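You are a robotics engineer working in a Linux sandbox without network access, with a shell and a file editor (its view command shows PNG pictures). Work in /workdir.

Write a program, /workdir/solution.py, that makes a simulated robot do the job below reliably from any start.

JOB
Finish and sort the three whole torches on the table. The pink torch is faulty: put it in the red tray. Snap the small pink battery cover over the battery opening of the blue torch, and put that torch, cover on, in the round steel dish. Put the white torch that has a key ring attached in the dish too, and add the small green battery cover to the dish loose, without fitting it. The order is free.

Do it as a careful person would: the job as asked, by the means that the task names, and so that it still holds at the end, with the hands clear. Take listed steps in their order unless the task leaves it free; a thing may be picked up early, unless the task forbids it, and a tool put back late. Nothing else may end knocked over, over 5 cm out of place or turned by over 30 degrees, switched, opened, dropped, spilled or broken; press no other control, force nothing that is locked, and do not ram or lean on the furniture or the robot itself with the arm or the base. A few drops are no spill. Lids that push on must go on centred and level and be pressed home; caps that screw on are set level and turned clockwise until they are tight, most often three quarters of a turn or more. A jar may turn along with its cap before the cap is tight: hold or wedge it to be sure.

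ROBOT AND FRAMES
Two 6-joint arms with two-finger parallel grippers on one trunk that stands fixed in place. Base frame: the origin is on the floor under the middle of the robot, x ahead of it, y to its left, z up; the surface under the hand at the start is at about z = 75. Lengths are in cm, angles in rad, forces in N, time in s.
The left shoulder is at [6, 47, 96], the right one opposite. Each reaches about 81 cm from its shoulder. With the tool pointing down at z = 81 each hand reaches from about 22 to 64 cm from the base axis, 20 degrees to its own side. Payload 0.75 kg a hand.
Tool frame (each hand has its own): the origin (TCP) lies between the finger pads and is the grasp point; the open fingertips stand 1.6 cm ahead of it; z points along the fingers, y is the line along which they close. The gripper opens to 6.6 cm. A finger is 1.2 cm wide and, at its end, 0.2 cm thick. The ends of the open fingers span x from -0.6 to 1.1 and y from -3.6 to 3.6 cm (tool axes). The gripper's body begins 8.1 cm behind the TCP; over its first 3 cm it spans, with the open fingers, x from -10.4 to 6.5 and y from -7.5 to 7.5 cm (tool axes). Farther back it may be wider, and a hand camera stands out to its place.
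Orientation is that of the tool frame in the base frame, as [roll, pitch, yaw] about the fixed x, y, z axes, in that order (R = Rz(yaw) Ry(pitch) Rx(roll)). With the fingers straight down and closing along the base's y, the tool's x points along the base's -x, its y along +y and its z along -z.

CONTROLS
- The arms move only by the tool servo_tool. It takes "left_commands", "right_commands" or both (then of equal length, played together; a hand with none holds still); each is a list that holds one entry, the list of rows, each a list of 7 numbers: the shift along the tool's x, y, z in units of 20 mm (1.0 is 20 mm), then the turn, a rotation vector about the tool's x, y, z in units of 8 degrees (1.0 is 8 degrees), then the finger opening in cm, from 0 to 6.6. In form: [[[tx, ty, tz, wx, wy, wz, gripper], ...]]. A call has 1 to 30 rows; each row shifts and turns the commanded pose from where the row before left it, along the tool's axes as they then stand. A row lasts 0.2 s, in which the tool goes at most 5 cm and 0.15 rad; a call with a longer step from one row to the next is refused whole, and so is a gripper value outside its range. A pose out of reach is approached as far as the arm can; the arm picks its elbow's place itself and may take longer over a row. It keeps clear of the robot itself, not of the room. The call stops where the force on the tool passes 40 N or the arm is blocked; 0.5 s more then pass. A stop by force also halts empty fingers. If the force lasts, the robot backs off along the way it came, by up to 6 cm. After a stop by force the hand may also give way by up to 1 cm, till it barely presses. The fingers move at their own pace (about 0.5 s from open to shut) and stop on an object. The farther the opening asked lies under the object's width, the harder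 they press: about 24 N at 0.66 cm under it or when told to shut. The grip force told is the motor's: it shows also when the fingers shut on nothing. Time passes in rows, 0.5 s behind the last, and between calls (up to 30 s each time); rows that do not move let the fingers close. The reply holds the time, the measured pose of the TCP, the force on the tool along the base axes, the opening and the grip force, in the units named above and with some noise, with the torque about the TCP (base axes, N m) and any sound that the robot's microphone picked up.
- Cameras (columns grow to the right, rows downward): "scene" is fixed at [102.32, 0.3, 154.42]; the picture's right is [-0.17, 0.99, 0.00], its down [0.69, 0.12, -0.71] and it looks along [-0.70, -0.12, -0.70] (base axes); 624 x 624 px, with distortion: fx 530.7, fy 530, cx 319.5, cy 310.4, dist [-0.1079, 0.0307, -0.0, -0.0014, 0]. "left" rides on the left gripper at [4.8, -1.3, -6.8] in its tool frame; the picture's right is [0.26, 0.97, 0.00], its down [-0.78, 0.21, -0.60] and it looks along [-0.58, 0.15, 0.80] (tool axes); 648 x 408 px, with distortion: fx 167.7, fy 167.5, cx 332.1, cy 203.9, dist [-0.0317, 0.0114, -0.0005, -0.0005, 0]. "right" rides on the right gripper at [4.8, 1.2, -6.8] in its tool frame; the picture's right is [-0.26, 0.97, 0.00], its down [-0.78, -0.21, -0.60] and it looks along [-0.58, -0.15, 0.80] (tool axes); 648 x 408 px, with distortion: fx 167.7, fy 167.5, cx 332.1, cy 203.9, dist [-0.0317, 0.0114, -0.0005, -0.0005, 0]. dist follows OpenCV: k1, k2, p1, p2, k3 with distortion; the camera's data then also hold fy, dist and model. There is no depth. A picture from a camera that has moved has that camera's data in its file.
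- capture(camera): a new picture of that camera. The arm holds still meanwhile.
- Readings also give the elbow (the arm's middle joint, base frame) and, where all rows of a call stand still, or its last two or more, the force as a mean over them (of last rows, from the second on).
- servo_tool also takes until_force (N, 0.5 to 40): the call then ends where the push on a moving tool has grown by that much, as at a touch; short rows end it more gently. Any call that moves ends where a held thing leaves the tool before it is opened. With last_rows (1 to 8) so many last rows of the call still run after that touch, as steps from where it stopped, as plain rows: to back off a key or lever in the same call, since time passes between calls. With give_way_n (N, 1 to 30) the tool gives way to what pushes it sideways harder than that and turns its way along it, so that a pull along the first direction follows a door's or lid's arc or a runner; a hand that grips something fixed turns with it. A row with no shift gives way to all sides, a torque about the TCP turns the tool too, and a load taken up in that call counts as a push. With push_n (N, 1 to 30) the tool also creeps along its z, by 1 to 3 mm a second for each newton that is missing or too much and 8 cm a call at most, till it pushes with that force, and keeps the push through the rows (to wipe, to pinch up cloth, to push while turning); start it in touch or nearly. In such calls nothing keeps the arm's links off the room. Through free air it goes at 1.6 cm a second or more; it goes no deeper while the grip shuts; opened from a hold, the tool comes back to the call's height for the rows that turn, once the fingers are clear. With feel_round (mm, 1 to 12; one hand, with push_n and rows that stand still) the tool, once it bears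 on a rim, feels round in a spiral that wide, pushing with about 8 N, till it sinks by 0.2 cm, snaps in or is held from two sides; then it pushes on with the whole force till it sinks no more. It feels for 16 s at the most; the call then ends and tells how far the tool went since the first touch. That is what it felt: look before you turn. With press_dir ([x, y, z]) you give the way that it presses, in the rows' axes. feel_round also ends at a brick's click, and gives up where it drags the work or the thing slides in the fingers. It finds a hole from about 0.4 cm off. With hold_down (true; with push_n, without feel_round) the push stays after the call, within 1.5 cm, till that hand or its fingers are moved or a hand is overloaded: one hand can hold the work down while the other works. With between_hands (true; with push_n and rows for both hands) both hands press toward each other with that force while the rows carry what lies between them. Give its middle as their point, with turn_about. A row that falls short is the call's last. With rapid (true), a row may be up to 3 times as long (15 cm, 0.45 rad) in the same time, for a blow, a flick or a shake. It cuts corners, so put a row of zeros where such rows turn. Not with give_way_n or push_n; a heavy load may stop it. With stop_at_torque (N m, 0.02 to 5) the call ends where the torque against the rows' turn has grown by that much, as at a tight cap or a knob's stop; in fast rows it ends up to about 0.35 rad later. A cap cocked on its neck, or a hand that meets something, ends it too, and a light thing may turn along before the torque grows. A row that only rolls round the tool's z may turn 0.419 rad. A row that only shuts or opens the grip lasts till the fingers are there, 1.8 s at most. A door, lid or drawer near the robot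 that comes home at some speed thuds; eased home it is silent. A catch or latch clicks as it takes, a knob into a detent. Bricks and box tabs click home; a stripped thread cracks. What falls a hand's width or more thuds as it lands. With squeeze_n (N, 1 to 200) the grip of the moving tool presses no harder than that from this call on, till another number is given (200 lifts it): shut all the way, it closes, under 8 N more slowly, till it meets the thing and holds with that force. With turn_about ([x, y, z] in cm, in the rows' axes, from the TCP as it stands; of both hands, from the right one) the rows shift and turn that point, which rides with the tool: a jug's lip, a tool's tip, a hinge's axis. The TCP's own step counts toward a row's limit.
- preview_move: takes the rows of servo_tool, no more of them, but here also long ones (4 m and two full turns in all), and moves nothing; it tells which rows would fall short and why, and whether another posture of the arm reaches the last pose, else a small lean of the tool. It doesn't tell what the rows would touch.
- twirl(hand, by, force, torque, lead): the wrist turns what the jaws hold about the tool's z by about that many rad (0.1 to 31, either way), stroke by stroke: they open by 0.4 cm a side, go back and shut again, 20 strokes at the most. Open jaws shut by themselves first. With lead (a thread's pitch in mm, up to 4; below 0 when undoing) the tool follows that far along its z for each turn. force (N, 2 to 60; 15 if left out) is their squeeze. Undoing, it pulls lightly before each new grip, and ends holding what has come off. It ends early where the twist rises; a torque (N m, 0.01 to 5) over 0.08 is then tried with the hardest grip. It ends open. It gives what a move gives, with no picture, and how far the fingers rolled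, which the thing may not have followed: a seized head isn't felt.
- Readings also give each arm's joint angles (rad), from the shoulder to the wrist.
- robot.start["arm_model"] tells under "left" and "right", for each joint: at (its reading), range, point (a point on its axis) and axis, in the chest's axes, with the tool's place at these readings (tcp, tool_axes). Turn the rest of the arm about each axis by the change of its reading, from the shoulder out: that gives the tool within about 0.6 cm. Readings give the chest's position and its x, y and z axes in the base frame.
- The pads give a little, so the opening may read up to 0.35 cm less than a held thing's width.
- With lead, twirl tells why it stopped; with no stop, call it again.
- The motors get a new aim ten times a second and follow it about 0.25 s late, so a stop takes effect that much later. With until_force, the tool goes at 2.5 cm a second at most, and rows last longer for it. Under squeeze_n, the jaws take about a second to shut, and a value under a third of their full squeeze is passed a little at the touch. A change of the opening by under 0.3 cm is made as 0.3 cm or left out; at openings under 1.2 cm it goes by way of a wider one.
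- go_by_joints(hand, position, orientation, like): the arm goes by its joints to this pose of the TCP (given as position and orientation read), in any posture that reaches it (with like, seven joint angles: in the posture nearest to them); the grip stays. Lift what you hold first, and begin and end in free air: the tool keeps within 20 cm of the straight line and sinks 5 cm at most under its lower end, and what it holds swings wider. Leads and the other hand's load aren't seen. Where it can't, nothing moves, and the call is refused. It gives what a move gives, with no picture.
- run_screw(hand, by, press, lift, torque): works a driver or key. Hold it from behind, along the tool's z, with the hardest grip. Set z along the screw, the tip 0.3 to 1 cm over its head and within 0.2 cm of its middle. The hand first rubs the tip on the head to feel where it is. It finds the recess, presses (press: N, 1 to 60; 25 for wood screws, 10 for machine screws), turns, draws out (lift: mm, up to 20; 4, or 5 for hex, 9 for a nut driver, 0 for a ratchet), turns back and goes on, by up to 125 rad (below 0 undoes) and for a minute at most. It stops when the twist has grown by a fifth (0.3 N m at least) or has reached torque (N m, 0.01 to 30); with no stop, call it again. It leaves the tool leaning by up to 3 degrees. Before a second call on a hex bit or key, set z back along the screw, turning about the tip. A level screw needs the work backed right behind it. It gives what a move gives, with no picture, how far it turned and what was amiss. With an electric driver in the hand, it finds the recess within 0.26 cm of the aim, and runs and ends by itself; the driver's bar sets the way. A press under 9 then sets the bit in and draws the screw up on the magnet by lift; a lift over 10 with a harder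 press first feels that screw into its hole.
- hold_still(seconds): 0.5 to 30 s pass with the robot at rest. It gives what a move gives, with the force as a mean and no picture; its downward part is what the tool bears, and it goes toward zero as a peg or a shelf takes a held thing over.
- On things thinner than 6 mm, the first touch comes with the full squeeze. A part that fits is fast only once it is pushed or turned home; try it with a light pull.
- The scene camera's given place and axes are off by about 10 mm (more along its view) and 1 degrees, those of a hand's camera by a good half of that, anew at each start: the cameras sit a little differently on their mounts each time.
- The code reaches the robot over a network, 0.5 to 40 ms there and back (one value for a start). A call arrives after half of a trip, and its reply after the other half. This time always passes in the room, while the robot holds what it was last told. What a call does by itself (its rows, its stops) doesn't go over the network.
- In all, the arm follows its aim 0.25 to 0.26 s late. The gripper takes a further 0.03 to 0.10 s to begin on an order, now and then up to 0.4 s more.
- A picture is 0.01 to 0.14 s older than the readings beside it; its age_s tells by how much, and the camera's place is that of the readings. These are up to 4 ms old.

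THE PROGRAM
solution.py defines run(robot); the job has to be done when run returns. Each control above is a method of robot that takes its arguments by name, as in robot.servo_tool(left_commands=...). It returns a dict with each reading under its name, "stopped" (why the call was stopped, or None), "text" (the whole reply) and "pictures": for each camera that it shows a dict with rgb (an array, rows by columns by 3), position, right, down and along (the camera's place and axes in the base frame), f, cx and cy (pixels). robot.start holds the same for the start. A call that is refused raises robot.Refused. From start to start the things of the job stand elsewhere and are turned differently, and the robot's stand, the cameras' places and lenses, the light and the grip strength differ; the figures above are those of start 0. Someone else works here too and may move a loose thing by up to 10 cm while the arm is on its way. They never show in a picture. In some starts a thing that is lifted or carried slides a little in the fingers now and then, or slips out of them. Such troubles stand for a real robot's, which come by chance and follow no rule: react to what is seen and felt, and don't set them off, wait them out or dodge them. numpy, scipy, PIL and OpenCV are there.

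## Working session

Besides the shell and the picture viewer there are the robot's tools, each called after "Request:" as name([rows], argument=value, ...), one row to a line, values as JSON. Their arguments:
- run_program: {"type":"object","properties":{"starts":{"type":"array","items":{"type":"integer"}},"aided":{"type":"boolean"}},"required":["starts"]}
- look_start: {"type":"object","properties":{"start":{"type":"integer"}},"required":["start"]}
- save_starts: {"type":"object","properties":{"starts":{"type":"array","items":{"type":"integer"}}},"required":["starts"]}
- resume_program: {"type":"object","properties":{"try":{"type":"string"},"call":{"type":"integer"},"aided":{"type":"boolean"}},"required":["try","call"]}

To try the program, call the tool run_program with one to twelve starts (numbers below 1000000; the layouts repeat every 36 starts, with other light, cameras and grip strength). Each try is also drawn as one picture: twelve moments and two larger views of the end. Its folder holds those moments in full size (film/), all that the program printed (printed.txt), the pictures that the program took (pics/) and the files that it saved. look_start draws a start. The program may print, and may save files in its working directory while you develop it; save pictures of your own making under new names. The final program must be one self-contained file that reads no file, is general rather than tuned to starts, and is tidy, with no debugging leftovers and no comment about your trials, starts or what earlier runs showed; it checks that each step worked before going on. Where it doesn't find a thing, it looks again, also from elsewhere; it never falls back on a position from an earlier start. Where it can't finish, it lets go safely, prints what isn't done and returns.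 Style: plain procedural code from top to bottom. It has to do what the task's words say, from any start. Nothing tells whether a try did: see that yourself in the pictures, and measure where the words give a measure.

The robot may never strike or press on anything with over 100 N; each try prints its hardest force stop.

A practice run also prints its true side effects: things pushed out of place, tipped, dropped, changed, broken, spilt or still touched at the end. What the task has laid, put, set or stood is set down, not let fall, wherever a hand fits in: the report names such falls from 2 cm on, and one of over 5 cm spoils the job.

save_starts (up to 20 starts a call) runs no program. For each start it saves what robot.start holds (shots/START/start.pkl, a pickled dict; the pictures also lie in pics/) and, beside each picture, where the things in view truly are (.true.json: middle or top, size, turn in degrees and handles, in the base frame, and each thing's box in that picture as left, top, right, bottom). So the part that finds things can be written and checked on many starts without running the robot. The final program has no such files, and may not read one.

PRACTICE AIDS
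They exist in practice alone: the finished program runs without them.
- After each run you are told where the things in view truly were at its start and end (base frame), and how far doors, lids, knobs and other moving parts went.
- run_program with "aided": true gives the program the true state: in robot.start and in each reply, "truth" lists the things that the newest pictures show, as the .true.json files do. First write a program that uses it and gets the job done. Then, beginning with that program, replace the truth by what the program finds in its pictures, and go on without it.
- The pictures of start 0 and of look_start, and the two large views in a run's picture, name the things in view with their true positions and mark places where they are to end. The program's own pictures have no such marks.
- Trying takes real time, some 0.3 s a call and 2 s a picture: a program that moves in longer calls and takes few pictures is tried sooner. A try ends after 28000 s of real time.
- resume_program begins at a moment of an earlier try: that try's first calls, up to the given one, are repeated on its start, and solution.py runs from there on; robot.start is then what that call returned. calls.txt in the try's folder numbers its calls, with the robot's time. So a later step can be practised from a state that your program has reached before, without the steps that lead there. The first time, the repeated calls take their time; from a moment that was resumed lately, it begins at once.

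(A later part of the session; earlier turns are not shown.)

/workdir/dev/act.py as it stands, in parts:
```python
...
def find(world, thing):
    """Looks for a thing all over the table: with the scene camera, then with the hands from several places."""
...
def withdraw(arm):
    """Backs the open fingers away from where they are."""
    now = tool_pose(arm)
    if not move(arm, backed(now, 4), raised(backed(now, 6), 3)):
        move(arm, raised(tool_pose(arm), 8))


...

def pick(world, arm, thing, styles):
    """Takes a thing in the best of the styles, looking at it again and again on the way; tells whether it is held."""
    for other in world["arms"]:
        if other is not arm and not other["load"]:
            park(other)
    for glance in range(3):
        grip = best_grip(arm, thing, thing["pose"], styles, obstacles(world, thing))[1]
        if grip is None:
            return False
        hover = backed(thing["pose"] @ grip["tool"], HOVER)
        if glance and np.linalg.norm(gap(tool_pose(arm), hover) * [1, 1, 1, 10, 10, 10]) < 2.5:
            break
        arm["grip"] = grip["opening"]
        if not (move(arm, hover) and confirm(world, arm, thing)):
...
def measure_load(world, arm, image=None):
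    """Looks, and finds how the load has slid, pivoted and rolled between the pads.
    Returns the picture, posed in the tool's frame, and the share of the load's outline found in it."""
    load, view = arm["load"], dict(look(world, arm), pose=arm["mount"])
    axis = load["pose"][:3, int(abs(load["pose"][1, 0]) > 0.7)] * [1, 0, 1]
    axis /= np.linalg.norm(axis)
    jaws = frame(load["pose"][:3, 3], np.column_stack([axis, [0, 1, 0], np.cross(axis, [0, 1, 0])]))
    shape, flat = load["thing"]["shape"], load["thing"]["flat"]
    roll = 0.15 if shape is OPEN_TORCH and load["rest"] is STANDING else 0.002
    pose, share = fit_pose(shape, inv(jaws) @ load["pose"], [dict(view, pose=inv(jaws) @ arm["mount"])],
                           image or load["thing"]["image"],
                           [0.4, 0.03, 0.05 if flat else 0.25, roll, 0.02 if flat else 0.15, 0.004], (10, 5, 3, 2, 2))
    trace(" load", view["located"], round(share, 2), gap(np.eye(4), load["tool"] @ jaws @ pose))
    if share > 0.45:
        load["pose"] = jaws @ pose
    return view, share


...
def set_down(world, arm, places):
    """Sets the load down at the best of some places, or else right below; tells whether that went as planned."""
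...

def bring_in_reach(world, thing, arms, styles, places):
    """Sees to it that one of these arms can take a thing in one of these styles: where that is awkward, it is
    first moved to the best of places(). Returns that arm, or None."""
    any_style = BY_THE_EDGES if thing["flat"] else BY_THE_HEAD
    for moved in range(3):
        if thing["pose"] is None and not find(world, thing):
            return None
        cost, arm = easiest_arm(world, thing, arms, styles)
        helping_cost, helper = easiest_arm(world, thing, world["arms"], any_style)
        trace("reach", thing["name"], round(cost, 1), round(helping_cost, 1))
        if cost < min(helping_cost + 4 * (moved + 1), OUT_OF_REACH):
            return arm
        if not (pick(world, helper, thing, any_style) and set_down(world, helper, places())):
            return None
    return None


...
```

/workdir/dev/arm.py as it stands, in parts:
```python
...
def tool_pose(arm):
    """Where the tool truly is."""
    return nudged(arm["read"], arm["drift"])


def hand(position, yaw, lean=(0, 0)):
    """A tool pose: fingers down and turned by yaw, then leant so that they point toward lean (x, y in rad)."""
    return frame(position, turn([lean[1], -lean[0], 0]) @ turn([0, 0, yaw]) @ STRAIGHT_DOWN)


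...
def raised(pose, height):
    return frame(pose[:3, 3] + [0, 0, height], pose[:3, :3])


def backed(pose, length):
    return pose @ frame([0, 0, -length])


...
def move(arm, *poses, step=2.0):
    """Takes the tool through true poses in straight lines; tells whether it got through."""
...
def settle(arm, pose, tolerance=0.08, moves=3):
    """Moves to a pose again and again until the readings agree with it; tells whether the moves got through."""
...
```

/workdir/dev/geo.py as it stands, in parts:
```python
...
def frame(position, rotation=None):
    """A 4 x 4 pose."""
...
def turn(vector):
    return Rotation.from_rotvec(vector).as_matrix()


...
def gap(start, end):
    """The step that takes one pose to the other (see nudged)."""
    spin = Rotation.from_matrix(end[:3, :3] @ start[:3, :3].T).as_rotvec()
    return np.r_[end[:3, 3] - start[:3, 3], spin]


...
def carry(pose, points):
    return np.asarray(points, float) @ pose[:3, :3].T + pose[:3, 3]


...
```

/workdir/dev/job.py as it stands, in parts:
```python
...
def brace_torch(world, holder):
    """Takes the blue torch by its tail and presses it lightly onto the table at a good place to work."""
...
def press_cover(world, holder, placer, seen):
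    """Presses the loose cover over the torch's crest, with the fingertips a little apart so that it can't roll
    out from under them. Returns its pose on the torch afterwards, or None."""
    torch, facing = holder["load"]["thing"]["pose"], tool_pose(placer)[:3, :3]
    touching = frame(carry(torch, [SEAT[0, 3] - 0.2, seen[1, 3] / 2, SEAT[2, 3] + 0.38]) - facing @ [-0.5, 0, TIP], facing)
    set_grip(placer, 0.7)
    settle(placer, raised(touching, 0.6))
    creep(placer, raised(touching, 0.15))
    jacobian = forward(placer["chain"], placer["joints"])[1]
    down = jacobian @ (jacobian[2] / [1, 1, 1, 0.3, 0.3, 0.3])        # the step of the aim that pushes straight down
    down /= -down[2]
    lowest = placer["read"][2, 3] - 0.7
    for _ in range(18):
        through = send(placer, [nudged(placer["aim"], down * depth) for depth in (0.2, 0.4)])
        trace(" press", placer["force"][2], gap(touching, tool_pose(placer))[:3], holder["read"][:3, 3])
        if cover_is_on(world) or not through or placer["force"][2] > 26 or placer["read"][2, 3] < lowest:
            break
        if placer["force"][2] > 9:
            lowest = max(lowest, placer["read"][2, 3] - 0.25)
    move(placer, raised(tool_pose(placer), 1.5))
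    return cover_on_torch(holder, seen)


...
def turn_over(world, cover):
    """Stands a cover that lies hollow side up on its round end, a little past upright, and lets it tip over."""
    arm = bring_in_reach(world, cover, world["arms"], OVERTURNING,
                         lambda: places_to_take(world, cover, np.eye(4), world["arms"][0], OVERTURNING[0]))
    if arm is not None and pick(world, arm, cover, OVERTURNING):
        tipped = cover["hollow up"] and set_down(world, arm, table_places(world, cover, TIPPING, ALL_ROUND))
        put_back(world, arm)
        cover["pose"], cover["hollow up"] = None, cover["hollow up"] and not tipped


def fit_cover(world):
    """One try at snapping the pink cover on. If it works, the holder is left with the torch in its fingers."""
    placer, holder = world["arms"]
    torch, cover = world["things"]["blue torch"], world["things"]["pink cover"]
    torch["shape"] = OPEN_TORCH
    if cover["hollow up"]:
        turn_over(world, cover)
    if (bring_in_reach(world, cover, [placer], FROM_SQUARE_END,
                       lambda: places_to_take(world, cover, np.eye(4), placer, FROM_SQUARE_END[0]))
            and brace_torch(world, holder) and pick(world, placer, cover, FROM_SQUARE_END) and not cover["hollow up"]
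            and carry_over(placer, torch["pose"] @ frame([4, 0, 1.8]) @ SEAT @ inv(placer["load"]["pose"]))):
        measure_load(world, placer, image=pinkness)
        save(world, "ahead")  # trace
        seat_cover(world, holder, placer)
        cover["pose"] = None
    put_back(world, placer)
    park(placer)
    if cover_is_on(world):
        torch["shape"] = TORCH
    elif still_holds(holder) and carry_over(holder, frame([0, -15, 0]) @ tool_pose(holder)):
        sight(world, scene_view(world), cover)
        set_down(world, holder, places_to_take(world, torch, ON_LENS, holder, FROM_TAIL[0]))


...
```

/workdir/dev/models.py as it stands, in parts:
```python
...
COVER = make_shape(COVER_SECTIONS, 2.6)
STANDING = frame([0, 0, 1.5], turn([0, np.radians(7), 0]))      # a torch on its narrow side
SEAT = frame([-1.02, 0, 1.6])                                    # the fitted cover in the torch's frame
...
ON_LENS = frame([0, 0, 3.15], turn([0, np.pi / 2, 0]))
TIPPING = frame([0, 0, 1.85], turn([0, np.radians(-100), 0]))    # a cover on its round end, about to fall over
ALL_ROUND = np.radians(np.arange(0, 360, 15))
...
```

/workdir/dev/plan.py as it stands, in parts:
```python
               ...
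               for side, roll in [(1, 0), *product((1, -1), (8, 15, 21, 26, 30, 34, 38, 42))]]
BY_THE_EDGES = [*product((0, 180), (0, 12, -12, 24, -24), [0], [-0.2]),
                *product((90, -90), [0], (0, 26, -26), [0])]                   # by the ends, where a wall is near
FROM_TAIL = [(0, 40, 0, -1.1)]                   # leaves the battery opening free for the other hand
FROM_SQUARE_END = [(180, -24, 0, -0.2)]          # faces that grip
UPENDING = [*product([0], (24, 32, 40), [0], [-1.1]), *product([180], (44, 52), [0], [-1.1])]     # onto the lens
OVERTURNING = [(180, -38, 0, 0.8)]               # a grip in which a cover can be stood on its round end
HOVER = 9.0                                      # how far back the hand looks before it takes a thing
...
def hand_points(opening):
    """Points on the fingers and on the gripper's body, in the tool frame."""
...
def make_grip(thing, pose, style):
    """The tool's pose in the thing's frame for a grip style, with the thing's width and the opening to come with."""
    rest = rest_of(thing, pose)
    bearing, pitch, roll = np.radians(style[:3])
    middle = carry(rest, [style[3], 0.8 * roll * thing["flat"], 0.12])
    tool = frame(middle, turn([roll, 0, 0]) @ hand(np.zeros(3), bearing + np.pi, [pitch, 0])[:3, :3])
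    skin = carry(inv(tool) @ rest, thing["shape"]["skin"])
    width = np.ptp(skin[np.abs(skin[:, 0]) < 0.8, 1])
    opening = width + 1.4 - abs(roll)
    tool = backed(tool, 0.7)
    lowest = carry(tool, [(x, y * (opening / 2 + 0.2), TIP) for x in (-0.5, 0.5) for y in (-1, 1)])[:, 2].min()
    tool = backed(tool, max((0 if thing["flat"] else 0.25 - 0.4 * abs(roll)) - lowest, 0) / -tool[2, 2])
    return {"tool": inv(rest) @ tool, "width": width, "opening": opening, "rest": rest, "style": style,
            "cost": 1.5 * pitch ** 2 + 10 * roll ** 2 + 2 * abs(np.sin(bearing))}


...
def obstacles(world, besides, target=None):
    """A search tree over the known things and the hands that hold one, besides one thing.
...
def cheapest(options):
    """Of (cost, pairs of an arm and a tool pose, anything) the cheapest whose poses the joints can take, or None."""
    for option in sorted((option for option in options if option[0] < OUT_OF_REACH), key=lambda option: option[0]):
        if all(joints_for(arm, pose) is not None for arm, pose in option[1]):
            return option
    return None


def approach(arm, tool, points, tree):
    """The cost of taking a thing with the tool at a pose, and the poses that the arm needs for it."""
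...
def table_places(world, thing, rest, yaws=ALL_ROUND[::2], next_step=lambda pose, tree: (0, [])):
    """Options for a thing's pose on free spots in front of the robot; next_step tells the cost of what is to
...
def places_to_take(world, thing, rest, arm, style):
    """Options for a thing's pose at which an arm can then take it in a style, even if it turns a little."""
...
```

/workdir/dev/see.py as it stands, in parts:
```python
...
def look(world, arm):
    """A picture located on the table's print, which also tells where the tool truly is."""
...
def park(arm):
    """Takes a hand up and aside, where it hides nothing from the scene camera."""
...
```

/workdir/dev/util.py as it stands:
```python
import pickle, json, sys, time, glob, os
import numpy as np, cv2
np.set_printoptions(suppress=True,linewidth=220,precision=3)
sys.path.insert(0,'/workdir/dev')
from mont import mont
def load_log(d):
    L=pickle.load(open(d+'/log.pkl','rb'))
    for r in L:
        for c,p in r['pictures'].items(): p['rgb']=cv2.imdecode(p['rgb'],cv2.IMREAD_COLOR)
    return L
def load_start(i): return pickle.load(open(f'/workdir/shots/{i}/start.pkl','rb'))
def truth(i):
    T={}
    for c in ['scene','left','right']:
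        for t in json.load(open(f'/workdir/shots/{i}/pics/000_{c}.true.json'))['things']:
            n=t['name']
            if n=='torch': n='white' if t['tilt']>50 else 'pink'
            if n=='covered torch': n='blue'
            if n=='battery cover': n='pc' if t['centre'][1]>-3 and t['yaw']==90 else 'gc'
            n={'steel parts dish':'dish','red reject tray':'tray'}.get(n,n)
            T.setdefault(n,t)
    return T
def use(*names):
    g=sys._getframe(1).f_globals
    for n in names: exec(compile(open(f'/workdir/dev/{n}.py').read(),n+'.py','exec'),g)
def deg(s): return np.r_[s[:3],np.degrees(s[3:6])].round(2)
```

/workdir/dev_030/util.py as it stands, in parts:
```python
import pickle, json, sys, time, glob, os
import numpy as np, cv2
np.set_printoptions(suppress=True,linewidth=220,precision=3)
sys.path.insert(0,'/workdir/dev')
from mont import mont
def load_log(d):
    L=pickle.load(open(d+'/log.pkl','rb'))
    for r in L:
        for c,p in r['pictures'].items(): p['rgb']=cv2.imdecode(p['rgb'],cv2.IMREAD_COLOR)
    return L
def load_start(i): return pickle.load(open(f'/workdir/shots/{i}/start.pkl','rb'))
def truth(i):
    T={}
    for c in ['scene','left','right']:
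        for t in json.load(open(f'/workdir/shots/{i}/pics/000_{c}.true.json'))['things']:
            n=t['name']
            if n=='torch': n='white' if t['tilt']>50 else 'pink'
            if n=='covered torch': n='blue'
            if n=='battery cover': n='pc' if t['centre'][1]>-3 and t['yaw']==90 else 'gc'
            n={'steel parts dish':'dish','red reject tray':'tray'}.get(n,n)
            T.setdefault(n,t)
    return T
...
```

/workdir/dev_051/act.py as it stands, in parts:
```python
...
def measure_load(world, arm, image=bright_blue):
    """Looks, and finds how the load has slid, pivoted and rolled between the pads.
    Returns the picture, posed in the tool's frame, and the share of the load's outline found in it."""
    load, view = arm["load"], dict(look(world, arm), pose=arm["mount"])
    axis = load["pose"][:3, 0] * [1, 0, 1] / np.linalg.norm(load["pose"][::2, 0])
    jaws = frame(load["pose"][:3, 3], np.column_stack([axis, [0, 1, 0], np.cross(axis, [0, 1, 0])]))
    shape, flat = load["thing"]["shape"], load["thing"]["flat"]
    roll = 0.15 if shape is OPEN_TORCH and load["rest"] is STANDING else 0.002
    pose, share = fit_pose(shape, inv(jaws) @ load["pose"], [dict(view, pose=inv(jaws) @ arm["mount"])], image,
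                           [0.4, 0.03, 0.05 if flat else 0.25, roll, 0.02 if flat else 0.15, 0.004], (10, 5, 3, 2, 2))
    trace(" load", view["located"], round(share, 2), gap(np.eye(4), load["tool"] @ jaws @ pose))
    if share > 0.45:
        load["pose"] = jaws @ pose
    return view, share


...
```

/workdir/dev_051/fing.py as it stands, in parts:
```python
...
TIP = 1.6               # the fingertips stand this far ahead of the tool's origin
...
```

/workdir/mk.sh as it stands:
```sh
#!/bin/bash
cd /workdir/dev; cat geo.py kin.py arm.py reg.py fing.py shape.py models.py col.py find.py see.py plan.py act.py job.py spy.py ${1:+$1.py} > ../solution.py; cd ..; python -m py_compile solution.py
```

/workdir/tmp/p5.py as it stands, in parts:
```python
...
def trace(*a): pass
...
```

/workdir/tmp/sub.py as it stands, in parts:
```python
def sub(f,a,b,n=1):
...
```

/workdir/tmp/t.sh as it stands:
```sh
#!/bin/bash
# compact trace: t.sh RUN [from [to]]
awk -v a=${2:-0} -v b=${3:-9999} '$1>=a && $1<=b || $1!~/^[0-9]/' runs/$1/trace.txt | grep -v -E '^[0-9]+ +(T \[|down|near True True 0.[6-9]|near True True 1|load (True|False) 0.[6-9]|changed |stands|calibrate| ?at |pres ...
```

View /workdir/tmp/m.png

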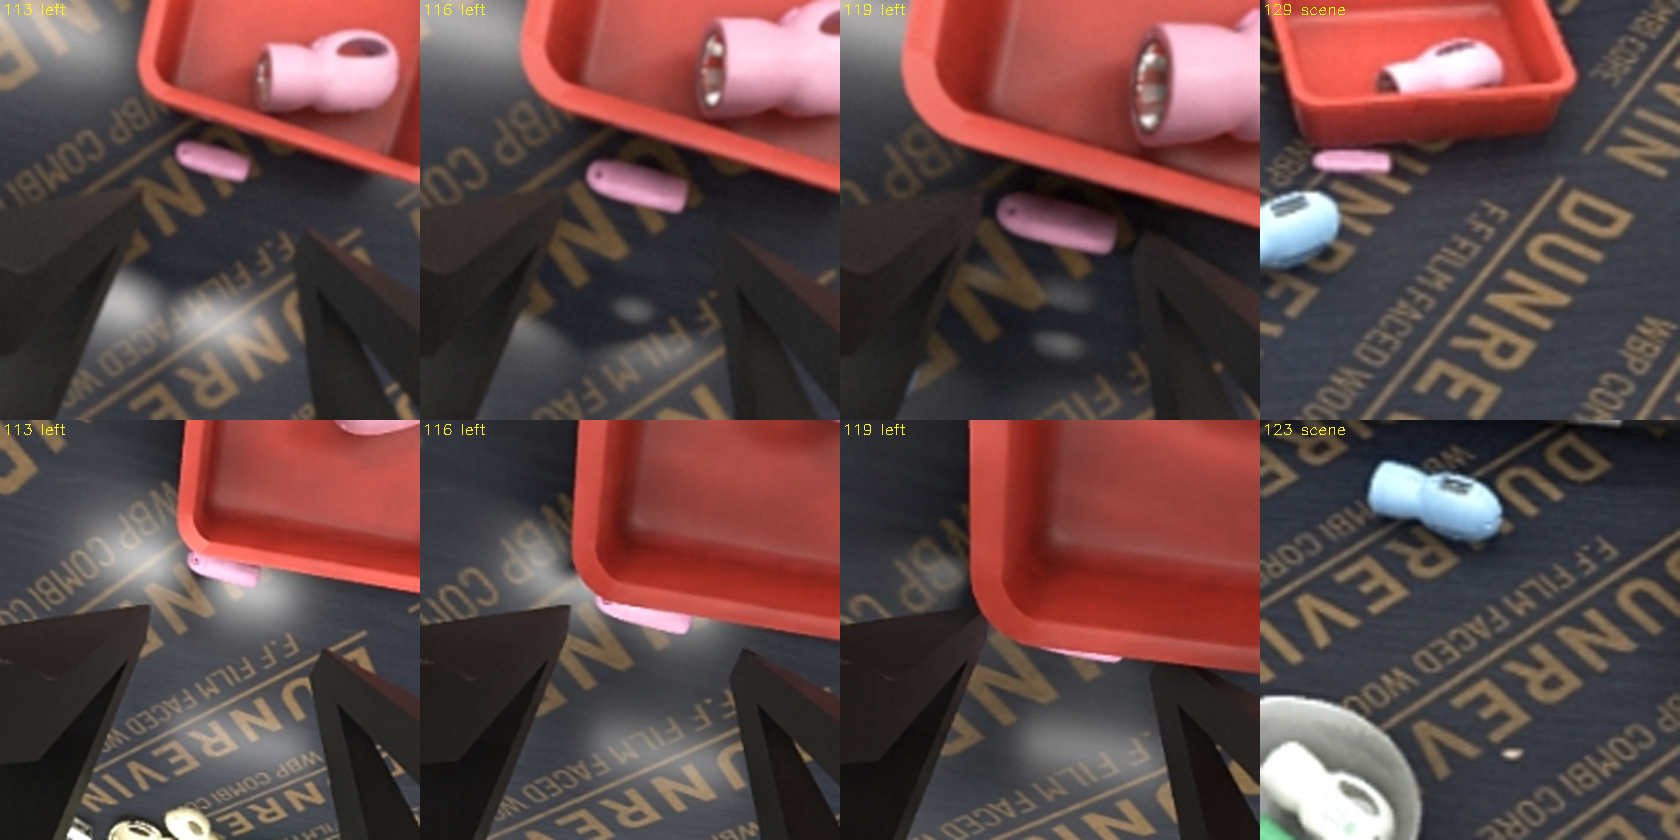

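```bash
cd /workdir; tmp/t.sh 053_start9 110 640 | grep -v "sight \(dish\|tray\)" | head -120
```

```text
110   sight white torch 0.68 <[ 48.47 -16.96  76.5 ] [   1.    6. -127.]>
110   sight green cover 0.56 <[ 50.47 -18.32  75.  ] [-0.  0. 44.]>
110 SORTED white torch True True
110 reach pink cover 0.8 0.3
110 reach blue torch 0.8 0.1
112 confirm blue torch 0.89 True <[ 37.03 -16.68  76.49] [  0.   7. 109.]>
112 pick right blue torch (0, 24, 0, -1.1) 2.36
122  shut 2.16 2.36 [-0.16  0.    0.04  0.   -0.1  -0.  ]
122 set down blue torch <[32.   -4.   78.15] [60. 90.  0.]>
136 confirm blue torch 0.98 True <[32.1  -3.95 78.21] [155.  89.  94.]>
136 pick right blue torch (0, 40, 0, -1.1) 2.36
144  shut 2.16 2.36 [-0.02  0.    0.06 -0.    0.1   0.  ]
145  window 0.6475355
159 confirm pink cover 0.95 True <[35.17  5.06 74.99] [-0. -1. 90.]>
159 pick left pink cover (180, -24, 0, -0.2) 1.27
165  hollow 0.0
170  shut 1.1 1.27 [ 0.    0.   -0.09 -0.    0.   -0.  ]
172 STATE ahead
173 !! stopped in row 3 (left hand): the held thing left the tool
174  load True 0.03 [ 0.16 -0.01  0.04  0.    0.5  -0.1 ]
174 lost pink cover 0.0
180   sight pink cover 0.84 <[54.16 -2.5  75.  ] [-0.  1. 24.]> 0.68 [34.41 23.35]
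180 set down blue torch <[32.   -2.   78.15] [-180.   90.    0.]>
183  load True 0.58 [ 0.02  0.05  0.05  7.9  -0.5  -0.  ]
186  load True 0.59 [ 0.02  0.04  0.05  7.8  -0.4   0.2 ]
195   sight blue torch 0.89 <[32.13 -2.01 78.15] [-18.  89. 162.]>
195   sight pink cover 0.84 <[54.16 -2.5  75.  ] [-0.  1. 24.]> 0.67 [34.38 23.39]
195 SORTED blue torch False False
195 reach pink cover 100.0 1.4
198 confirm pink cover 0.81 True <[54.46 -2.48 75.02] [-0. -1. 25.]>
198 pick right pink cover (0, 24, 0, -0.2) 1.27
204  hollow 0.228
209  shut 0.0 1.27 [-0.78  0.    0.64 -0.   -1.   -0.  ]
214   sight blue torch 0.9 <[32.13 -2.01 78.15] [-18.  89. 161.]>
214   sight pink cover 0.82 <[54.12 -2.6  75.  ] [ 0. -0. 23.]> 0.67 [34.37 23.4 ]
214 SORTED blue torch False False
214 reach pink cover 100.0 1.1
217 confirm pink cover 0.81 True <[54.48 -2.59 75.02] [-0. -1. 25.]>
217 pick right pink cover (0, 24, 0, -0.2) 1.27
223  hollow 0.226
228  shut 0.0 1.27 [-0.35 -0.    0.04  0.   -0.2   0.  ]
233   sight pink cover 0.93 <[54.76 -2.69 75.  ] [ 0.  1. 24.]>
233 reach pink cover 100.0 1.4
236 confirm pink cover 0.83 True <[55.1  -2.69 75.02] [-0. -1. 24.]>
236 pick right pink cover (0, 24, 0, -0.2) 1.27
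242  hollow 0.234
247  shut 1.12 1.27 [-0.16  0.   -0.1  -0.   -0.4   0.  ]
247 set down pink cover <[34.  8. 75.] [ 0.  0. 45.]>
260 reach pink cover 0.8 0.2
264 confirm blue torch 0.99 True <[32.36 -1.99 78.13] [-105.   90.   75.]>
264 pick right blue torch (0, 40, 0, -1.1) 2.36
273  shut 2.16 2.36 [ 0.01  0.    0.    0.    0.1  -0.  ]
274  load True 0.59 [-0.01  0.    0.02 -0.6  -0.8   0.1 ]
274  window 0.47770035
286 confirm pink cover 0.82 True <[34.88  8.42 75.01] [  -0.   -0. -137.]>
289 confirm pink cover 0.83 True <[34.83  8.36 75.02] [-0. -0. 47.]>
292 confirm pink cover 0.85 True <[34.85  8.44 75.01] [  -0.   -0. -137.]>
292 pick left pink cover (180, -24, 0, -0.2) 1.27
299  near True True 0.59 <[34.87  8.42 75.04] [   0.   -0. -133.]>
299  hollow 0.269
304  shut 1.08 1.27 [ 0.02 -0.   -0.05  0.   -0.    0.  ]
304 set down pink cover <[40.  6. 75.] [   0.    0. -150.]>
320   sight pink cover 0.94 <[39.72  6.01 75.  ] [ 0.  1. 31.]>
320 set down blue torch <[32.   -2.   78.15] [-180.   90.    0.]>
335   sight blue torch 0.89 <[32.04 -2.07 78.15] [-21.  89. 157.]>
335   sight pink cover 0.94 <[39.73  6.01 75.  ] [ 0.  1. 31.]>
335 SORTED blue torch False False
335 reach pink cover 100.0 0.2
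338 confirm pink cover 0.82 True <[40.05  5.9  75.01] [   0.   -0. -150.]>
338 pick left pink cover (180, 0, 0, -0.2) 1.27
341  near True True 0.59 <[40.    5.88 75.02] [   0.   -1. -150.]>
343  near True True 0.49 <[39.97  5.88 75.04] [   1.   -2. -151.]>
343  hollow 0.286
348  shut 1.08 1.27 [-0.07 -0.   -0.14  0.   -0.1  -0.  ]
348 set down pink cover <[40. 10. 75.] [  0.   0. 180.]>
357 reach pink cover 1.0 0.3
359 confirm pink cover 0.94 True <[40.38  9.83 75.  ] [-0.  1.  1.]>
359 reach pink cover 100.0 0.3
361 confirm pink cover 0.82 True <[40.2   9.84 75.01] [  0.  -0. 178.]>
361 pick left pink cover (180, 0, 0, -0.2) 1.27
367  near True True 0.57 <[40.12  9.82 75.04] [  0.  -2. 179.]>
367  hollow 0.211
372  shut 1.08 1.27 [-0.06  0.   -0.2   0.    0.1  -0.  ]
372 set down pink cover <[36.  6. 75.] [   0.    0. -165.]>
385 reach pink cover 0.6 0.3
390 confirm blue torch 0.98 True <[32.25 -2.05 78.13] [-136.   90.   44.]>
390 pick right blue torch (0, 40, 0, -1.1) 2.36
398  shut 2.16 2.36 [-0.01  0.    0.01  0.    0.1  -0.  ]
399  window 0.50522625
415 confirm pink cover 0.89 True <[36.03  5.63 75.01] [-0. -0. 17.]>
418 confirm pink cover 0.8 True <[36.07  5.66 75.01] [  -0.   -0. -166.]>
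421 confirm pink cover 0.89 True <[36.01  5.62 75.02] [-0. -0. 17.]>
421 pick left pink cover (180, -24, 0, -0.2) 1.27
425  near True True 0.59 <[35.97  5.65 75.03] [ 0. -0. 15.]>
428  hollow 0.201
433  shut 1.06 1.27 [ 0.12  0.    0.08 -0.    0.1  -0.  ]
433 set down pink cover <[28.  4. 75.] [0. 0. 0.]>
450   sight pink cover 0.95 <[27.71  3.87 75.  ] [0. 1. 1.]>
450 set down blue torch <[32.   -4.   78.15] [-165.   90.    0.]>
467   sight blue torch 0.84 <[31.97 -3.86 78.15] [  16.   89. -176.]>
467   sight pink cover 0.95 <[27.71  3.87 75.  ] [0. 1. 1.]>
467 SORTED blue torch False False
467 reach pink cover 100.0 0.3
470 confirm pink cover 0.95 True <[28.18  3.84 75.02] [ 0. -1. -1.]>
470 pick left pink cover (180, 0, 0, -0.2) 1.27
475  hollow 0.217
480  shut 1.1 1.27 [ 0.1  -0.   -0.17 -0.   -0.   -0.  ]
480 set down pink cover <[40. 10. 75.] [   0.    0. -165.]>
492 reach pink cover 0.9 0.2
494 confirm pink cover 0.93 True <[40.32 10.01 75.02] [   0.    2. -164.]>
494 pick left pink cover (180, -38, 0, 0.8) 1.27
500  hollow 0.19
505  shut 1.08 1.27 [-0.02  0.   -0.02 -0.   -0.1  -0.  ]
505 set down pink cover <[28.    4.   76.85] [180. -80.  30.]>
508  load True 0.42 [-0.04  0.01  0.04  0.    0.2  -0.  ]
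512  load False 0.27 [ 0.07  0.02  0.03  0.    0.1  -0.  ]
520   sight pink cover 0.94 <[29.83  3.96 75.  ] [-0. -1. 14.]>
520 reach pink cover 0.7 0.4
523 confirm blue torch 0.95 True <[32.16 -3.91 78.13] [-173.   89.   -7.]>
523 pick right blue torch (0, 40, 0, -1.1) 2.36
```

```bash
cd /workdir; python tmp/l.py 053_start9 right 199 209;  python tmp/l.py 053_start9 right 223 228; python tmp/l.py 053_start9 right 242 247; python tmp/v.py 053_start9 3 198 204 242 195:300,430,240
```

```text
199 servo 7 2.6698423257140713 [51.72, -2.79, 80.27] [178. -26.  26.] [1.3, 1.5, -1.3] 2.66 0.0 []
200 servo 5 2.6698423257140713 [51.63, -3.2, 79.72] [177. -26.  26.] [2.2, 0.8, -1.2] 2.66 0.1 []
201 capture
202 servo 6 2.6698423257140713 [52.81, -2.59, 77.96] [178. -27.  25.] [-15.3, -17.9, 1.5] 2.66 0.1 []
203 servo 5 2.6698423257140713 [52.71, -2.4, 77.78] [178. -27.  25.] [-6.8, -8.1, 0.3] 2.64 0.0 []
204 capture
205 servo 5 2.6698423257140713 [52.81, -2.28, 77.73] [178. -28.  25.] [-4.4, -4.3, 3.5] 2.66 0.2 []
206 servo 5 2.6698423257140713 [53.04, -2.19, 77.75] [179. -28.  25.] [7.2, 8.7, 4.3] 2.66 0.0 []
207 servo 5 2.6698423257140713 [53.17, -2.03, 77.73] [179. -28.  25.] [-20.0, -19.9, 9.2] 2.66 0.5 []
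208 servo 5 2.6698423257140713 [53.18, -2.03, 77.75] [179. -28.  25.] [-12.3, -12.6, 5.0] 2.66 0.2 []
209 servo 3 0.0 [53.17, -1.98, 77.72] [179. -28.  25.] [2.1, 4.0, 4.1] 0.0 20.5 []
223 capture
224 servo 5 2.6698423257140713 [52.86, -2.46, 76.72] [178. -27.  25.] [16.7, 19.4, -4.9] 2.71 0.1 []
225 servo 5 2.6698423257140713 [52.88, -2.43, 77.14] [178. -27.  25.] [2.5, 4.4, -1.9] 2.71 0.0 []
226 servo 5 2.6698423257140713 [53.16, -2.45, 76.89] [178. -27.  25.] [-14.2, -15.5, 0.3] 2.71 0.0 []
227 servo 5 2.6698423257140713 [53.23, -2.4, 77.02] [178. -27.  25.] [-5.2, -5.2, -1.6] 2.71 0.1 []
228 servo 3 0.0 [53.34, -2.24, 77.42] [179. -28.  25.] [8.7, 10.1, -0.7] 0.0 20.4 []
242 capture
243 servo 5 2.6698423257140713 [53.44, -2.62, 77.16] [178. -26.  24.] [-3.7, -5.5, -1.8] 2.71 0.1 []
244 servo 5 2.6698423257140713 [53.75, -2.66, 77.31] [179. -27.  24.] [12.9, 13.7, -1.4] 2.71 0.0 []
245 servo 5 2.6698423257140713 [53.61, -2.54, 76.79] [178. -27.  24.] [2.9, 2.3, 0.5] 2.71 0.0 []
246 servo 5 2.6698423257140713 [53.7, -2.47, 76.8] [179. -27.  24.] [-3.5, -5.9, -0.1] 2.71 0.1 []
247 servo 3 0.0 [53.66, -2.43, 76.81] [179. -27.  24.] [-6.0, -6.9, -0.3] 1.12 25.6 []
```

View /workdir/tmp/m.png

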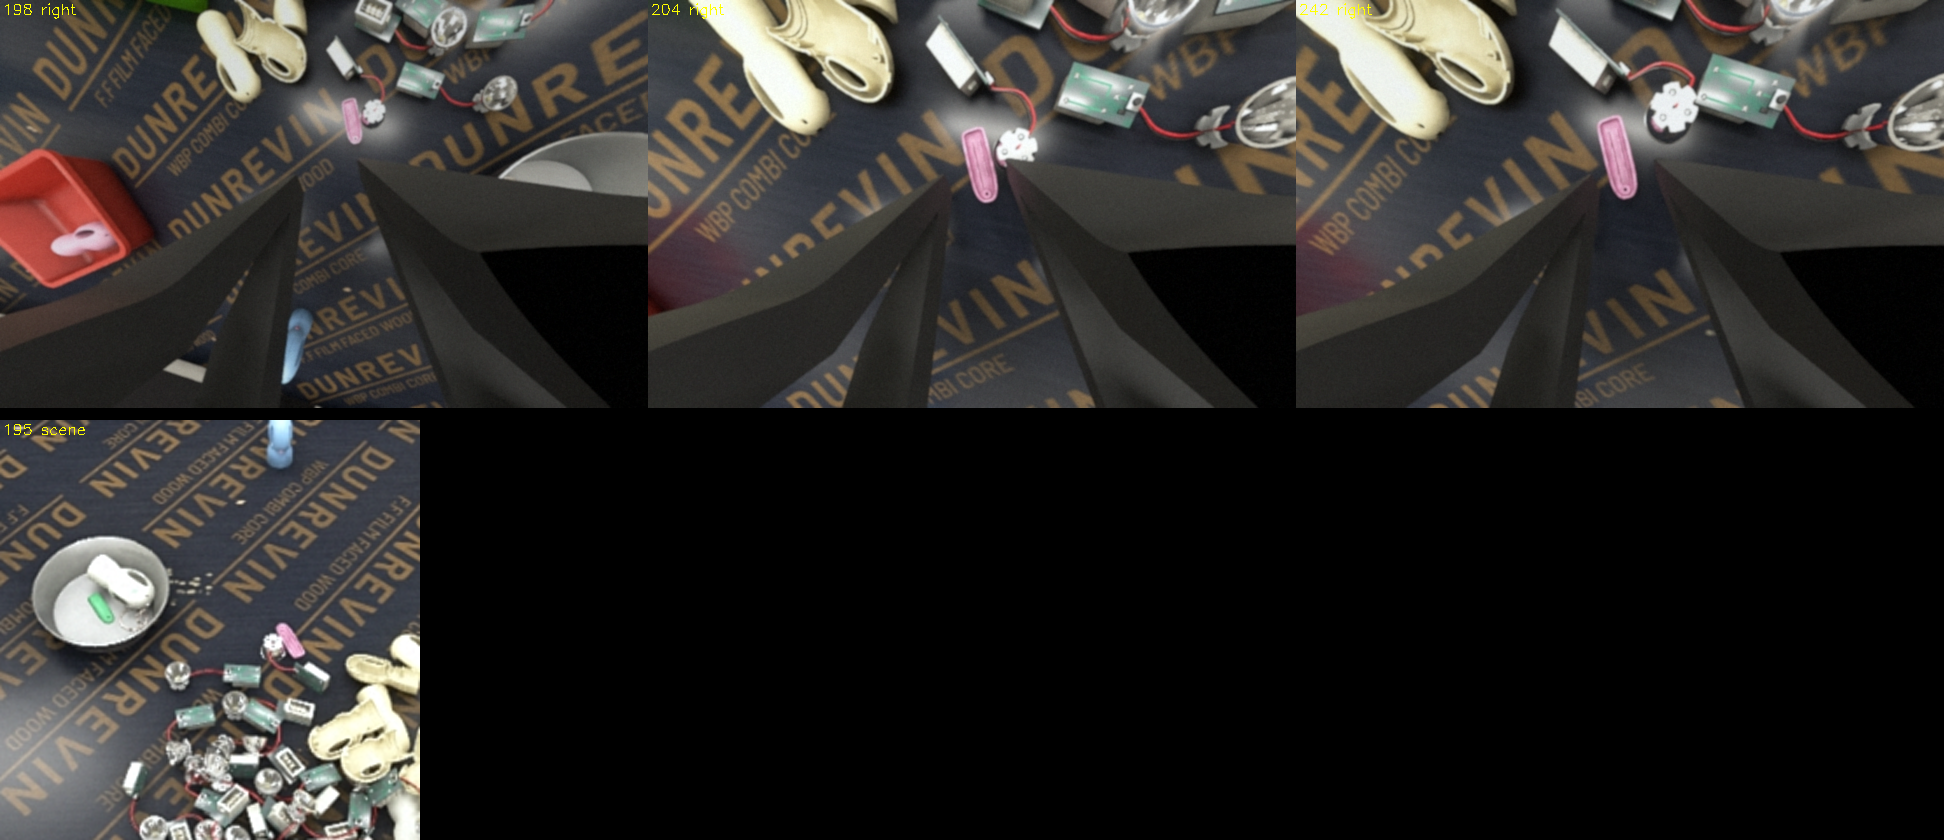

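```bash
cd /workdir; cat > tmp/ed.py <<'EOF'
import sys; sys.path.insert(0,'/workdir/tmp')
from sub import sub
sub('plan.py','''BY_THE_EDGES = [*product((0, 180), (0, 12, -12, 24, -24), [0], [-0.2]),
                *product((90, -90), [0], (0, 26, -26), [0])]                   # by the ends, where a wall is near
''','''BY_THE_EDGES = [*product((0, 180), (0, 12, -12, 24, -24), [0], [-0.2])]
''')
sub('plan.py','OVERTURNING = [(180, -38, 0, 0.8)]               # a grip in which a cover can be stood on its round end',
 'OVERTURNING = [(180, -42, 0, 0.8), (0, 42, 0, -0.8)]       # grips in which a cover can be stood on end')
sub('plan.py','''    middle = carry(rest, [style[3], 0.8 * roll * thing["flat"], 0.12])
    tool = frame(middle, turn([roll, 0, 0]) @ hand(np.zeros(3), bearing + np.pi, [pitch, 0])[:3, :3])
''','''    facing = turn([roll, 0, 0]) @ hand(np.zeros(3), bearing + np.pi, [pitch, 0])[:3, :3]
    tool = frame(carry(rest, [style[3], 0, 0.12]), facing)
''')
sub('plan.py',' + 2 * abs(np.sin(bearing))}','}')
sub('models.py','TIPPING = frame([0, 0, 1.85], turn([0, np.radians(-100), 0]))    # a cover on its round end, about to fall over',
 'TIPPING = [frame([0, 0, 1.85], turn([0, pitch, 0])) for pitch in (-1.8, 1.8)]    # a cover on end, about to fall over')
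sub('act.py','''    axis = load["pose"][:3, int(abs(load["pose"][1, 0]) > 0.7)] * [1, 0, 1]
    axis /= np.linalg.norm(axis)
''','''    axis = load["pose"][:3, 0] * [1, 0, 1] / np.linalg.norm(load["pose"][::2, 0])
''')
sub('act.py','''def bring_in_reach(''','''def draw_clear(world, cover):
    """Draws a cover away from a wall that leaves no room for a finger, with the fingertips pressed on its back.
    Tells whether there was such a wall."""
    tree, middle = obstacles(world, cover), cover["pose"][:3, 3]
    room, nearest = tree.query(middle + [0, 0, 2])
    away = (middle - tree.data[nearest]) * [1, 1, 0]
    away /= np.linalg.norm(away)
    tools = [hand(middle + 0.2 * away + [0, 0, COVER_TOP + TIP], np.arctan2(away[1], away[0]) + swing) for swing in (0, np.pi)]
    best = cheapest(approach(arm, tool, hand_points(0.7), tree) for arm in world["arms"] for tool in tools)
    if room > 3.5 or best is None:
        return False
    arm, tool = best[1][0]
    trace("draw", arm["side"], round(best[0], 1), round(room, 1), tool, away)
    make_way(world, arm)
    arm["grip"], cover["pose"] = 0.7, None
    for back in (HOVER, 3.5, 0.8):
        if not settle(arm, backed(tool, back), moves=2):
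            break
        look(world, arm)
    else:
        pressing = raised(tool, -0.5)
        move(arm, tool, pressing, frame((5 - room) * away) @ pressing, step=0.5)
        trace(" drawn", gap(tool, tool_pose(arm)), arm["force"])
    withdraw(arm)
    return True


def bring_in_reach(''')
sub('act.py','''    for other in world["arms"]:
        if other is not arm and not other["load"]:
            park(other)
    for glance''','''    make_way(world, arm)
    for glance''')
sub('act.py','''def pick(world''','''def make_way(world, arm):
    """Parks the other hand, unless it holds something."""
    for other in world["arms"]:
        if other is not arm and not other["load"]:
            park(other)


def pick(world''')
sub('act.py','''    for moved in range(3):
        if thing["pose"] is None and not find(world, thing):''','''    for moved in range(4):
        if thing["pose"] is None and not find(world, thing):''')
sub('act.py','''        if cost < min(helping_cost''','''        if thing["flat"] and helping_cost > 4 and moved < 2 and draw_clear(world, thing):
            continue
        if cost < min(helping_cost''')
sub('models.py','STANDING = ','COVER_TOP = 0.38\nSTANDING = ')
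sub('job.py','SEAT[2, 3] + 0.38','SEAT[2, 3] + COVER_TOP')
sub('job.py','''    """Stands a cover that lies hollow side up on its round end,''','''    """Stands a cover that lies hollow side up on one end,''')
sub('job.py','''        tipped = cover["hollow up"] and set_down(world, arm, table_places(world, cover, TIPPING, ALL_ROUND))
''','''        places = [place for rest in TIPPING for place in table_places(world, cover, rest, ALL_ROUND)]
        tipped = cover["hollow up"] and set_down(world, arm, places)
''')
sub('job.py','''def fit_cover(world):''','''def ready_cover(world, placer):
    """Sees to it that the pink cover lies dome up where the placer can take it; tells whether it does."""
    cover = world["things"]["pink cover"]
    for _ in range(3):
        if cover["hollow up"]:
            turn_over(world, cover)
        elif not bring_in_reach(world, cover, [placer], FROM_SQUARE_END,
                                lambda: places_to_take(world, cover, np.eye(4), placer, FROM_SQUARE_END[0])):
            return False
        elif not cover["hollow up"]:
            return True
    return False


def fit_cover(world):''')
sub('job.py','''    if cover["hollow up"]:
        turn_over(world, cover)
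    if (bring_in_reach(world, cover, [placer], FROM_SQUARE_END,
                       lambda: places_to_take(world, cover, np.eye(4), placer, FROM_SQUARE_END[0]))
            and brace_torch(world, holder) and pick(world, placer, cover, FROM_SQUARE_END) and not cover["hollow up"]
''','''    if (ready_cover(world, placer) and brace_torch(world, holder)
            and pick(world, placer, cover, FROM_SQUARE_END) and not cover["hollow up"]
''')
EOF
python tmp/ed.py; cat > dev/only.py <<'EOF'
SKIP=("pink torch","green cover","white torch")
EOF
./mk.sh only
```

```text
(no output)
```

Request:
run_program(starts=[10,32])

```text
start 10: the program ran to its end; ended at 320 s after 175 calls; force stops 0; side effects: none; picture: runs/054_start10/film.png
truly, at the start (base frame, cm): torch middle [48.9, 16.7, 76.5], turned -113.0 degrees; red reject tray middle [28.2, 13.0, 76.7], turned -1.0 degrees; covered torch middle [40.4, 4.0, 76.5], turned -76.0 degrees; steel parts dish middle [44.2, -8.5, 76.7], turned -82.0 degrees; battery cover middle [26.5, -7.7, 75.2], turned -135.0 degrees; torch middle [64.9, -22.9, 76.2], turned -69.0 degrees; battery cover middle [35.0, 10.0, 75.2], turned 90.0 degrees; light module middle [58.1, -1.9, 75.5], turned -96.0 degrees; mating upper half middle [57.0, 13.8, 75.7], turned 41.0 degrees; light module middle [62.0, -5.9, 75.5], turned -80.0 degrees; light module middle [58.4, 3.9, 75.7], turned -131.0 degrees; press lever middle [53.9, 51.2, 100.2], turned to -0.0 degrees (shut 0.0, open 100.0); lower shell middle [58.5, 9.9, 75.7], turned 71.0 degrees; light module middle [62.3, -0.5, 75.7], turned 59.0 degrees; light module middle [61.6, 2.3, 75.7], turned -106.0 degrees; light module middle [67.7, -10.7, 75.7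], turned -17.0 degrees
truly, at the end (base frame, cm): torch middle [48.9, 16.7, 76.5], turned -113.0 degrees; red reject tray middle [28.6, 18.3, 76.7], turned 0.0 degrees; covered torch middle [43.3, -8.5, 76.6], turned 60.0 degrees; steel parts dish middle [44.2, -8.5, 76.7], turned -82.0 degrees; battery cover middle [26.5, -7.7, 75.2], turned -135.0 degrees; torch middle [64.9, -22.9, 76.2], turned -69.0 degrees; microfibre cloth middle [29.8, -66.3, 75.3], its own corners [[40.7, -76.5, 75.3], [40.2, -56.0, 75.3], [19.6, -56.5, 75.3], [20.1, -76.9, 75.4]], 100% lying open; index card middle [51.0, -57.0, 75.1], turned 90.0 degrees; battery cover middle [41.2, -8.5, 76.1], turned 60.0 degrees; hair tie middle [66.7, -36.2, 81.1], turned 90.0 degrees; tuck box lid middle [67.0, -37.0, 80.4], turned to -0.0 degrees (shut 0.0, open 150.0)
truly, parts that move: press lever turns from 0 (shut) to 100 (open) degrees: -0 at the start, -0 to -0 on the way, -0 at the end; tuck box lid turns from 0 (shut) to 150 (open) degrees: -0 at the start, -0 to -0 on the way, -0 at the end; screwdriver direction slider slides from 0 (shut) to 7 (open) mm: 0 at the start, 0 to 0 on the way, 0 at the end; press ram slides from 0 (shut) to 52 (open) mm: -0 at the start, -0 to -0 on the way, -0 at the end; torch button slides from 0 (shut) to 1 (open) mm: -0 at the start, -0 to -0 on the way, -0 at the end

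start 32: the program ran to its end; ended at 310 s after 174 calls; force stops 0; side effects: none; picture: runs/054_start32/film.png
truly, at the start (base frame, cm): torch middle [44.4, 4.6, 76.5], turned 70.0 degrees; red reject tray middle [27.5, 3.7, 76.7], turned -174.0 degrees; covered torch middle [24.3, -16.4, 76.5], turned -108.0 degrees; steel parts dish middle [44.3, -20.6, 76.7], turned 179.0 degrees; battery cover middle [30.4, -38.9, 75.2], turned -106.0 degrees; torch middle [64.9, -32.9, 76.2], turned -69.0 degrees; battery cover middle [35.0, 0.0, 75.2], turned 90.0 degrees; mating upper half middle [57.0, 3.8, 75.7], turned 41.0 degrees; lower shell middle [58.5, -0.1, 75.7], turned 71.0 degrees; light module middle [58.4, -6.1, 75.7], turned -131.0 degrees; light module middle [58.1, -12.0, 75.5], turned -96.0 degrees; light module middle [61.6, -7.7, 75.7], turned -106.0 degrees; hair tie middle [66.7, -46.2, 81.1], turned 90.0 degrees; mating upper half middle [63.0, -0.7, 75.7], turned -166.0 degrees; light module middle [62.3, -10.5, 75.7], turned 59.0 degrees; mating upper half middle [64.1, -3.7, 75.9], turned 112.0 degrees
truly, at the end (base frame, cm): torch middle [44.4, 4.6, 76.5], turned 70.0 degrees; red reject tray middle [27.5, 3.7, 76.7], turned -174.0 degrees; covered torch middle [43.9, -20.9, 76.6], turned 62.0 degrees; steel parts dish middle [44.3, -20.6, 76.7], turned 179.0 degrees; battery cover middle [30.4, -38.9, 75.2], turned -106.0 degrees; torch middle [64.9, -32.9, 76.2], turned -69.0 degrees; battery cover middle [41.9, -20.9, 76.1], turned 62.0 degrees; hair tie middle [66.7, -46.2, 81.1], turned 90.0 degrees; index card middle [51.0, -67.0, 75.1], turned 90.0 degrees
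truly, parts that move: press ram slides from 0 (shut) to 52 (open) mm: -0 at the start, -0 to -0 on the way, -0 at the end; tuck box lid turns from 0 (shut) to 150 (open) degrees: -0 at the start, -0 to -0 on the way, -0 at the end; screwdriver direction slider slides from 0 (shut) to 7 (open) mm: 0 at the start, 0 to 0 on the way, 0 at the end; screwdriver run key slides from 0 (shut) to 2 (open) mm: -0 at the start, -0 to -0 on the way, -0 at the end; press lever turns from 0 (shut) to 100 (open) degrees: -0 at the start, -0 to -0 on the way, -0 at the end; torch button slides from 0 (shut) to 1 (open) mm: -0 at the start, -0 to -0 on the way, -0 at the end
```

```bash
cd /workdir; tmp/t.sh 054_start10 27 200; tmp/t.sh 054_start32 29 200
```

```text
27   sight dish 0.87 <[44.25 -8.7  75.01] [-0.  1. -9.]>
27   sight tray 0.87 <[27.97 12.68 75.  ] [0. 1. 0.]>
27   sight pink torch 0.84 <[48.16 16.76 76.2 ] [ -98.   -0. -107.]>
27   sight white torch 0.83 <[ 64.99 -22.88  76.2 ] [-98.  -0. -69.]>
27   sight blue torch 0.79 <[40.18  3.71 76.5 ] [ -1.   7. -77.]>
27   sight pink cover 0.94 <[34.8   9.72 75.  ] [-0.  1. 92.]>
27   sight green cover 0.93 <[26.44 -7.99 75.  ] [   1.    0. -135.]>
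27 reach pink cover 26.9 22.4
27 draw left 12.7 1.2 <[35.    9.74 76.98] [ 180.    0. -173.]> [ 0.99  0.11 -0.  ]
38  drawn [ 3.69  0.08  0.04 -0.6  -0.1   0.1 ] [-7.   6.9  4. ]
42   sight pink cover 0.94 <[38.49  9.99 75.  ] [-0.  0. 89.]>
42 reach pink cover 0.8 0.2
42 reach blue torch 0.8 0.5
45 confirm blue torch 0.92 True <[40.25  3.7  76.51] [ -0.   6. -75.]>
45 pick left blue torch (0, 24, 0, -1.1) 2.36
54  shut 2.18 2.36 [-0.01 -0.   -0.01  0.    0.   -0.  ]
54 set down blue torch <[38.    2.   78.15] [165.  90.   0.]>
69 confirm blue torch 0.99 True <[38.26  1.93 78.24] [146.  89. -20.]>
69 pick right blue torch (0, 40, 0, -1.1) 2.36
77  shut 2.14 2.36 [-0.03  0.    0.02 -0.    0.   -0.  ]
78  window 0.615177
92 confirm pink cover 0.95 True <[38.55  9.94 75.  ] [ 0. -0. 88.]>
92 pick left pink cover (180, -24, 0, -0.2) 1.27
98  hollow 0.001
103  shut 1.09 1.27 [-0.07  0.    0.02 -0.   -0.1   0.  ]
105 STATE ahead
157 !! heard: snap
161 put in blue torch <[ 44.9  -11.18  78.85] [175. -29.  61.]>
175   sight tray 0.87 <[28.32 17.93 75.  ] [ 1.  1. -0.]>
175   sight blue torch 0.59 <[43.2  -8.59 76.5 ] [ 0.  7. 75.]>
175 SORTED blue torch True True
175 real time 208
38  drawn [ 3.64 -0.13  0.03 -0.2  -0.7  -0.3 ] [-14.7  20.3   3. ]
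42   sight pink cover 0.93 <[38.56 -0.19 75.  ] [-0.  0. 94.]>
42 reach pink cover 0.8 0.4
42 reach blue torch 1.0 0.6
45 confirm blue torch 0.91 True <[ 24.64 -16.34  76.52] [   0.    7. -108.]>
45 pick right blue torch (0, 24, 0, -1.1) 2.36
55  shut 2.15 2.36 [-0.01  0.    0.08 -0.    0.2   0.  ]
55 set down blue torch <[ 30.   -10.    78.15] [60. 90.  0.]>
70 confirm blue torch 0.99 True <[ 29.98 -10.02  78.26] [119.  90.  59.]>
70 pick right blue torch (0, 40, 0, -1.1) 2.36
78  shut 2.15 2.36 [ 0.01 -0.    0.03 -0.   -0.1   0.  ]
79  window 0.7341293
93 confirm pink cover 0.94 True <[38.59 -0.2  74.98] [-0. -1. 93.]>
93 pick left pink cover (180, -24, 0, -0.2) 1.27
99  hollow 0.001
104  shut 1.09 1.27 [-0.16  0.   -0.07 -0.   -0.2   0.  ]
106 STATE ahead
156 !! heard: snap
160 put in blue torch <[ 44.69 -23.04  79.  ] [175. -25.  46.]>
174   sight dish 0.88 <[ 44.62 -20.51  75.01] [-0.  1.  0.]>
174   sight blue torch 0.71 <[ 44.1  -20.67  76.5 ] [-0.  7. 72.]>
174 SORTED blue torch True True
174 real time 204
```

```bash
cd /workdir; grep -n capture runs/054_start10/calls.txt | awk -F'[: ]' '{printf "%s ",$2}'; python tmp/v.py 054_start10 4 31 34 37 42:420,360,260 45 69 92 95 98 105 175:420,360,260; python -c "
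import cv2; i=cv2.imread('tmp/m.png'); cv2.imwrite('tmp/m.png',cv2.resize(i,None,fx=0.65,fy=0.65,interpolation=cv2.INTER_AREA))"
```

```text
5 7 9 11 13 17 19 21 23 25 27 31 34 37 42 45 48 51 57 59 69 72 75 78 81 85 89 92 95 98 105 108 109 116 129 133 159 163 165 175 
```

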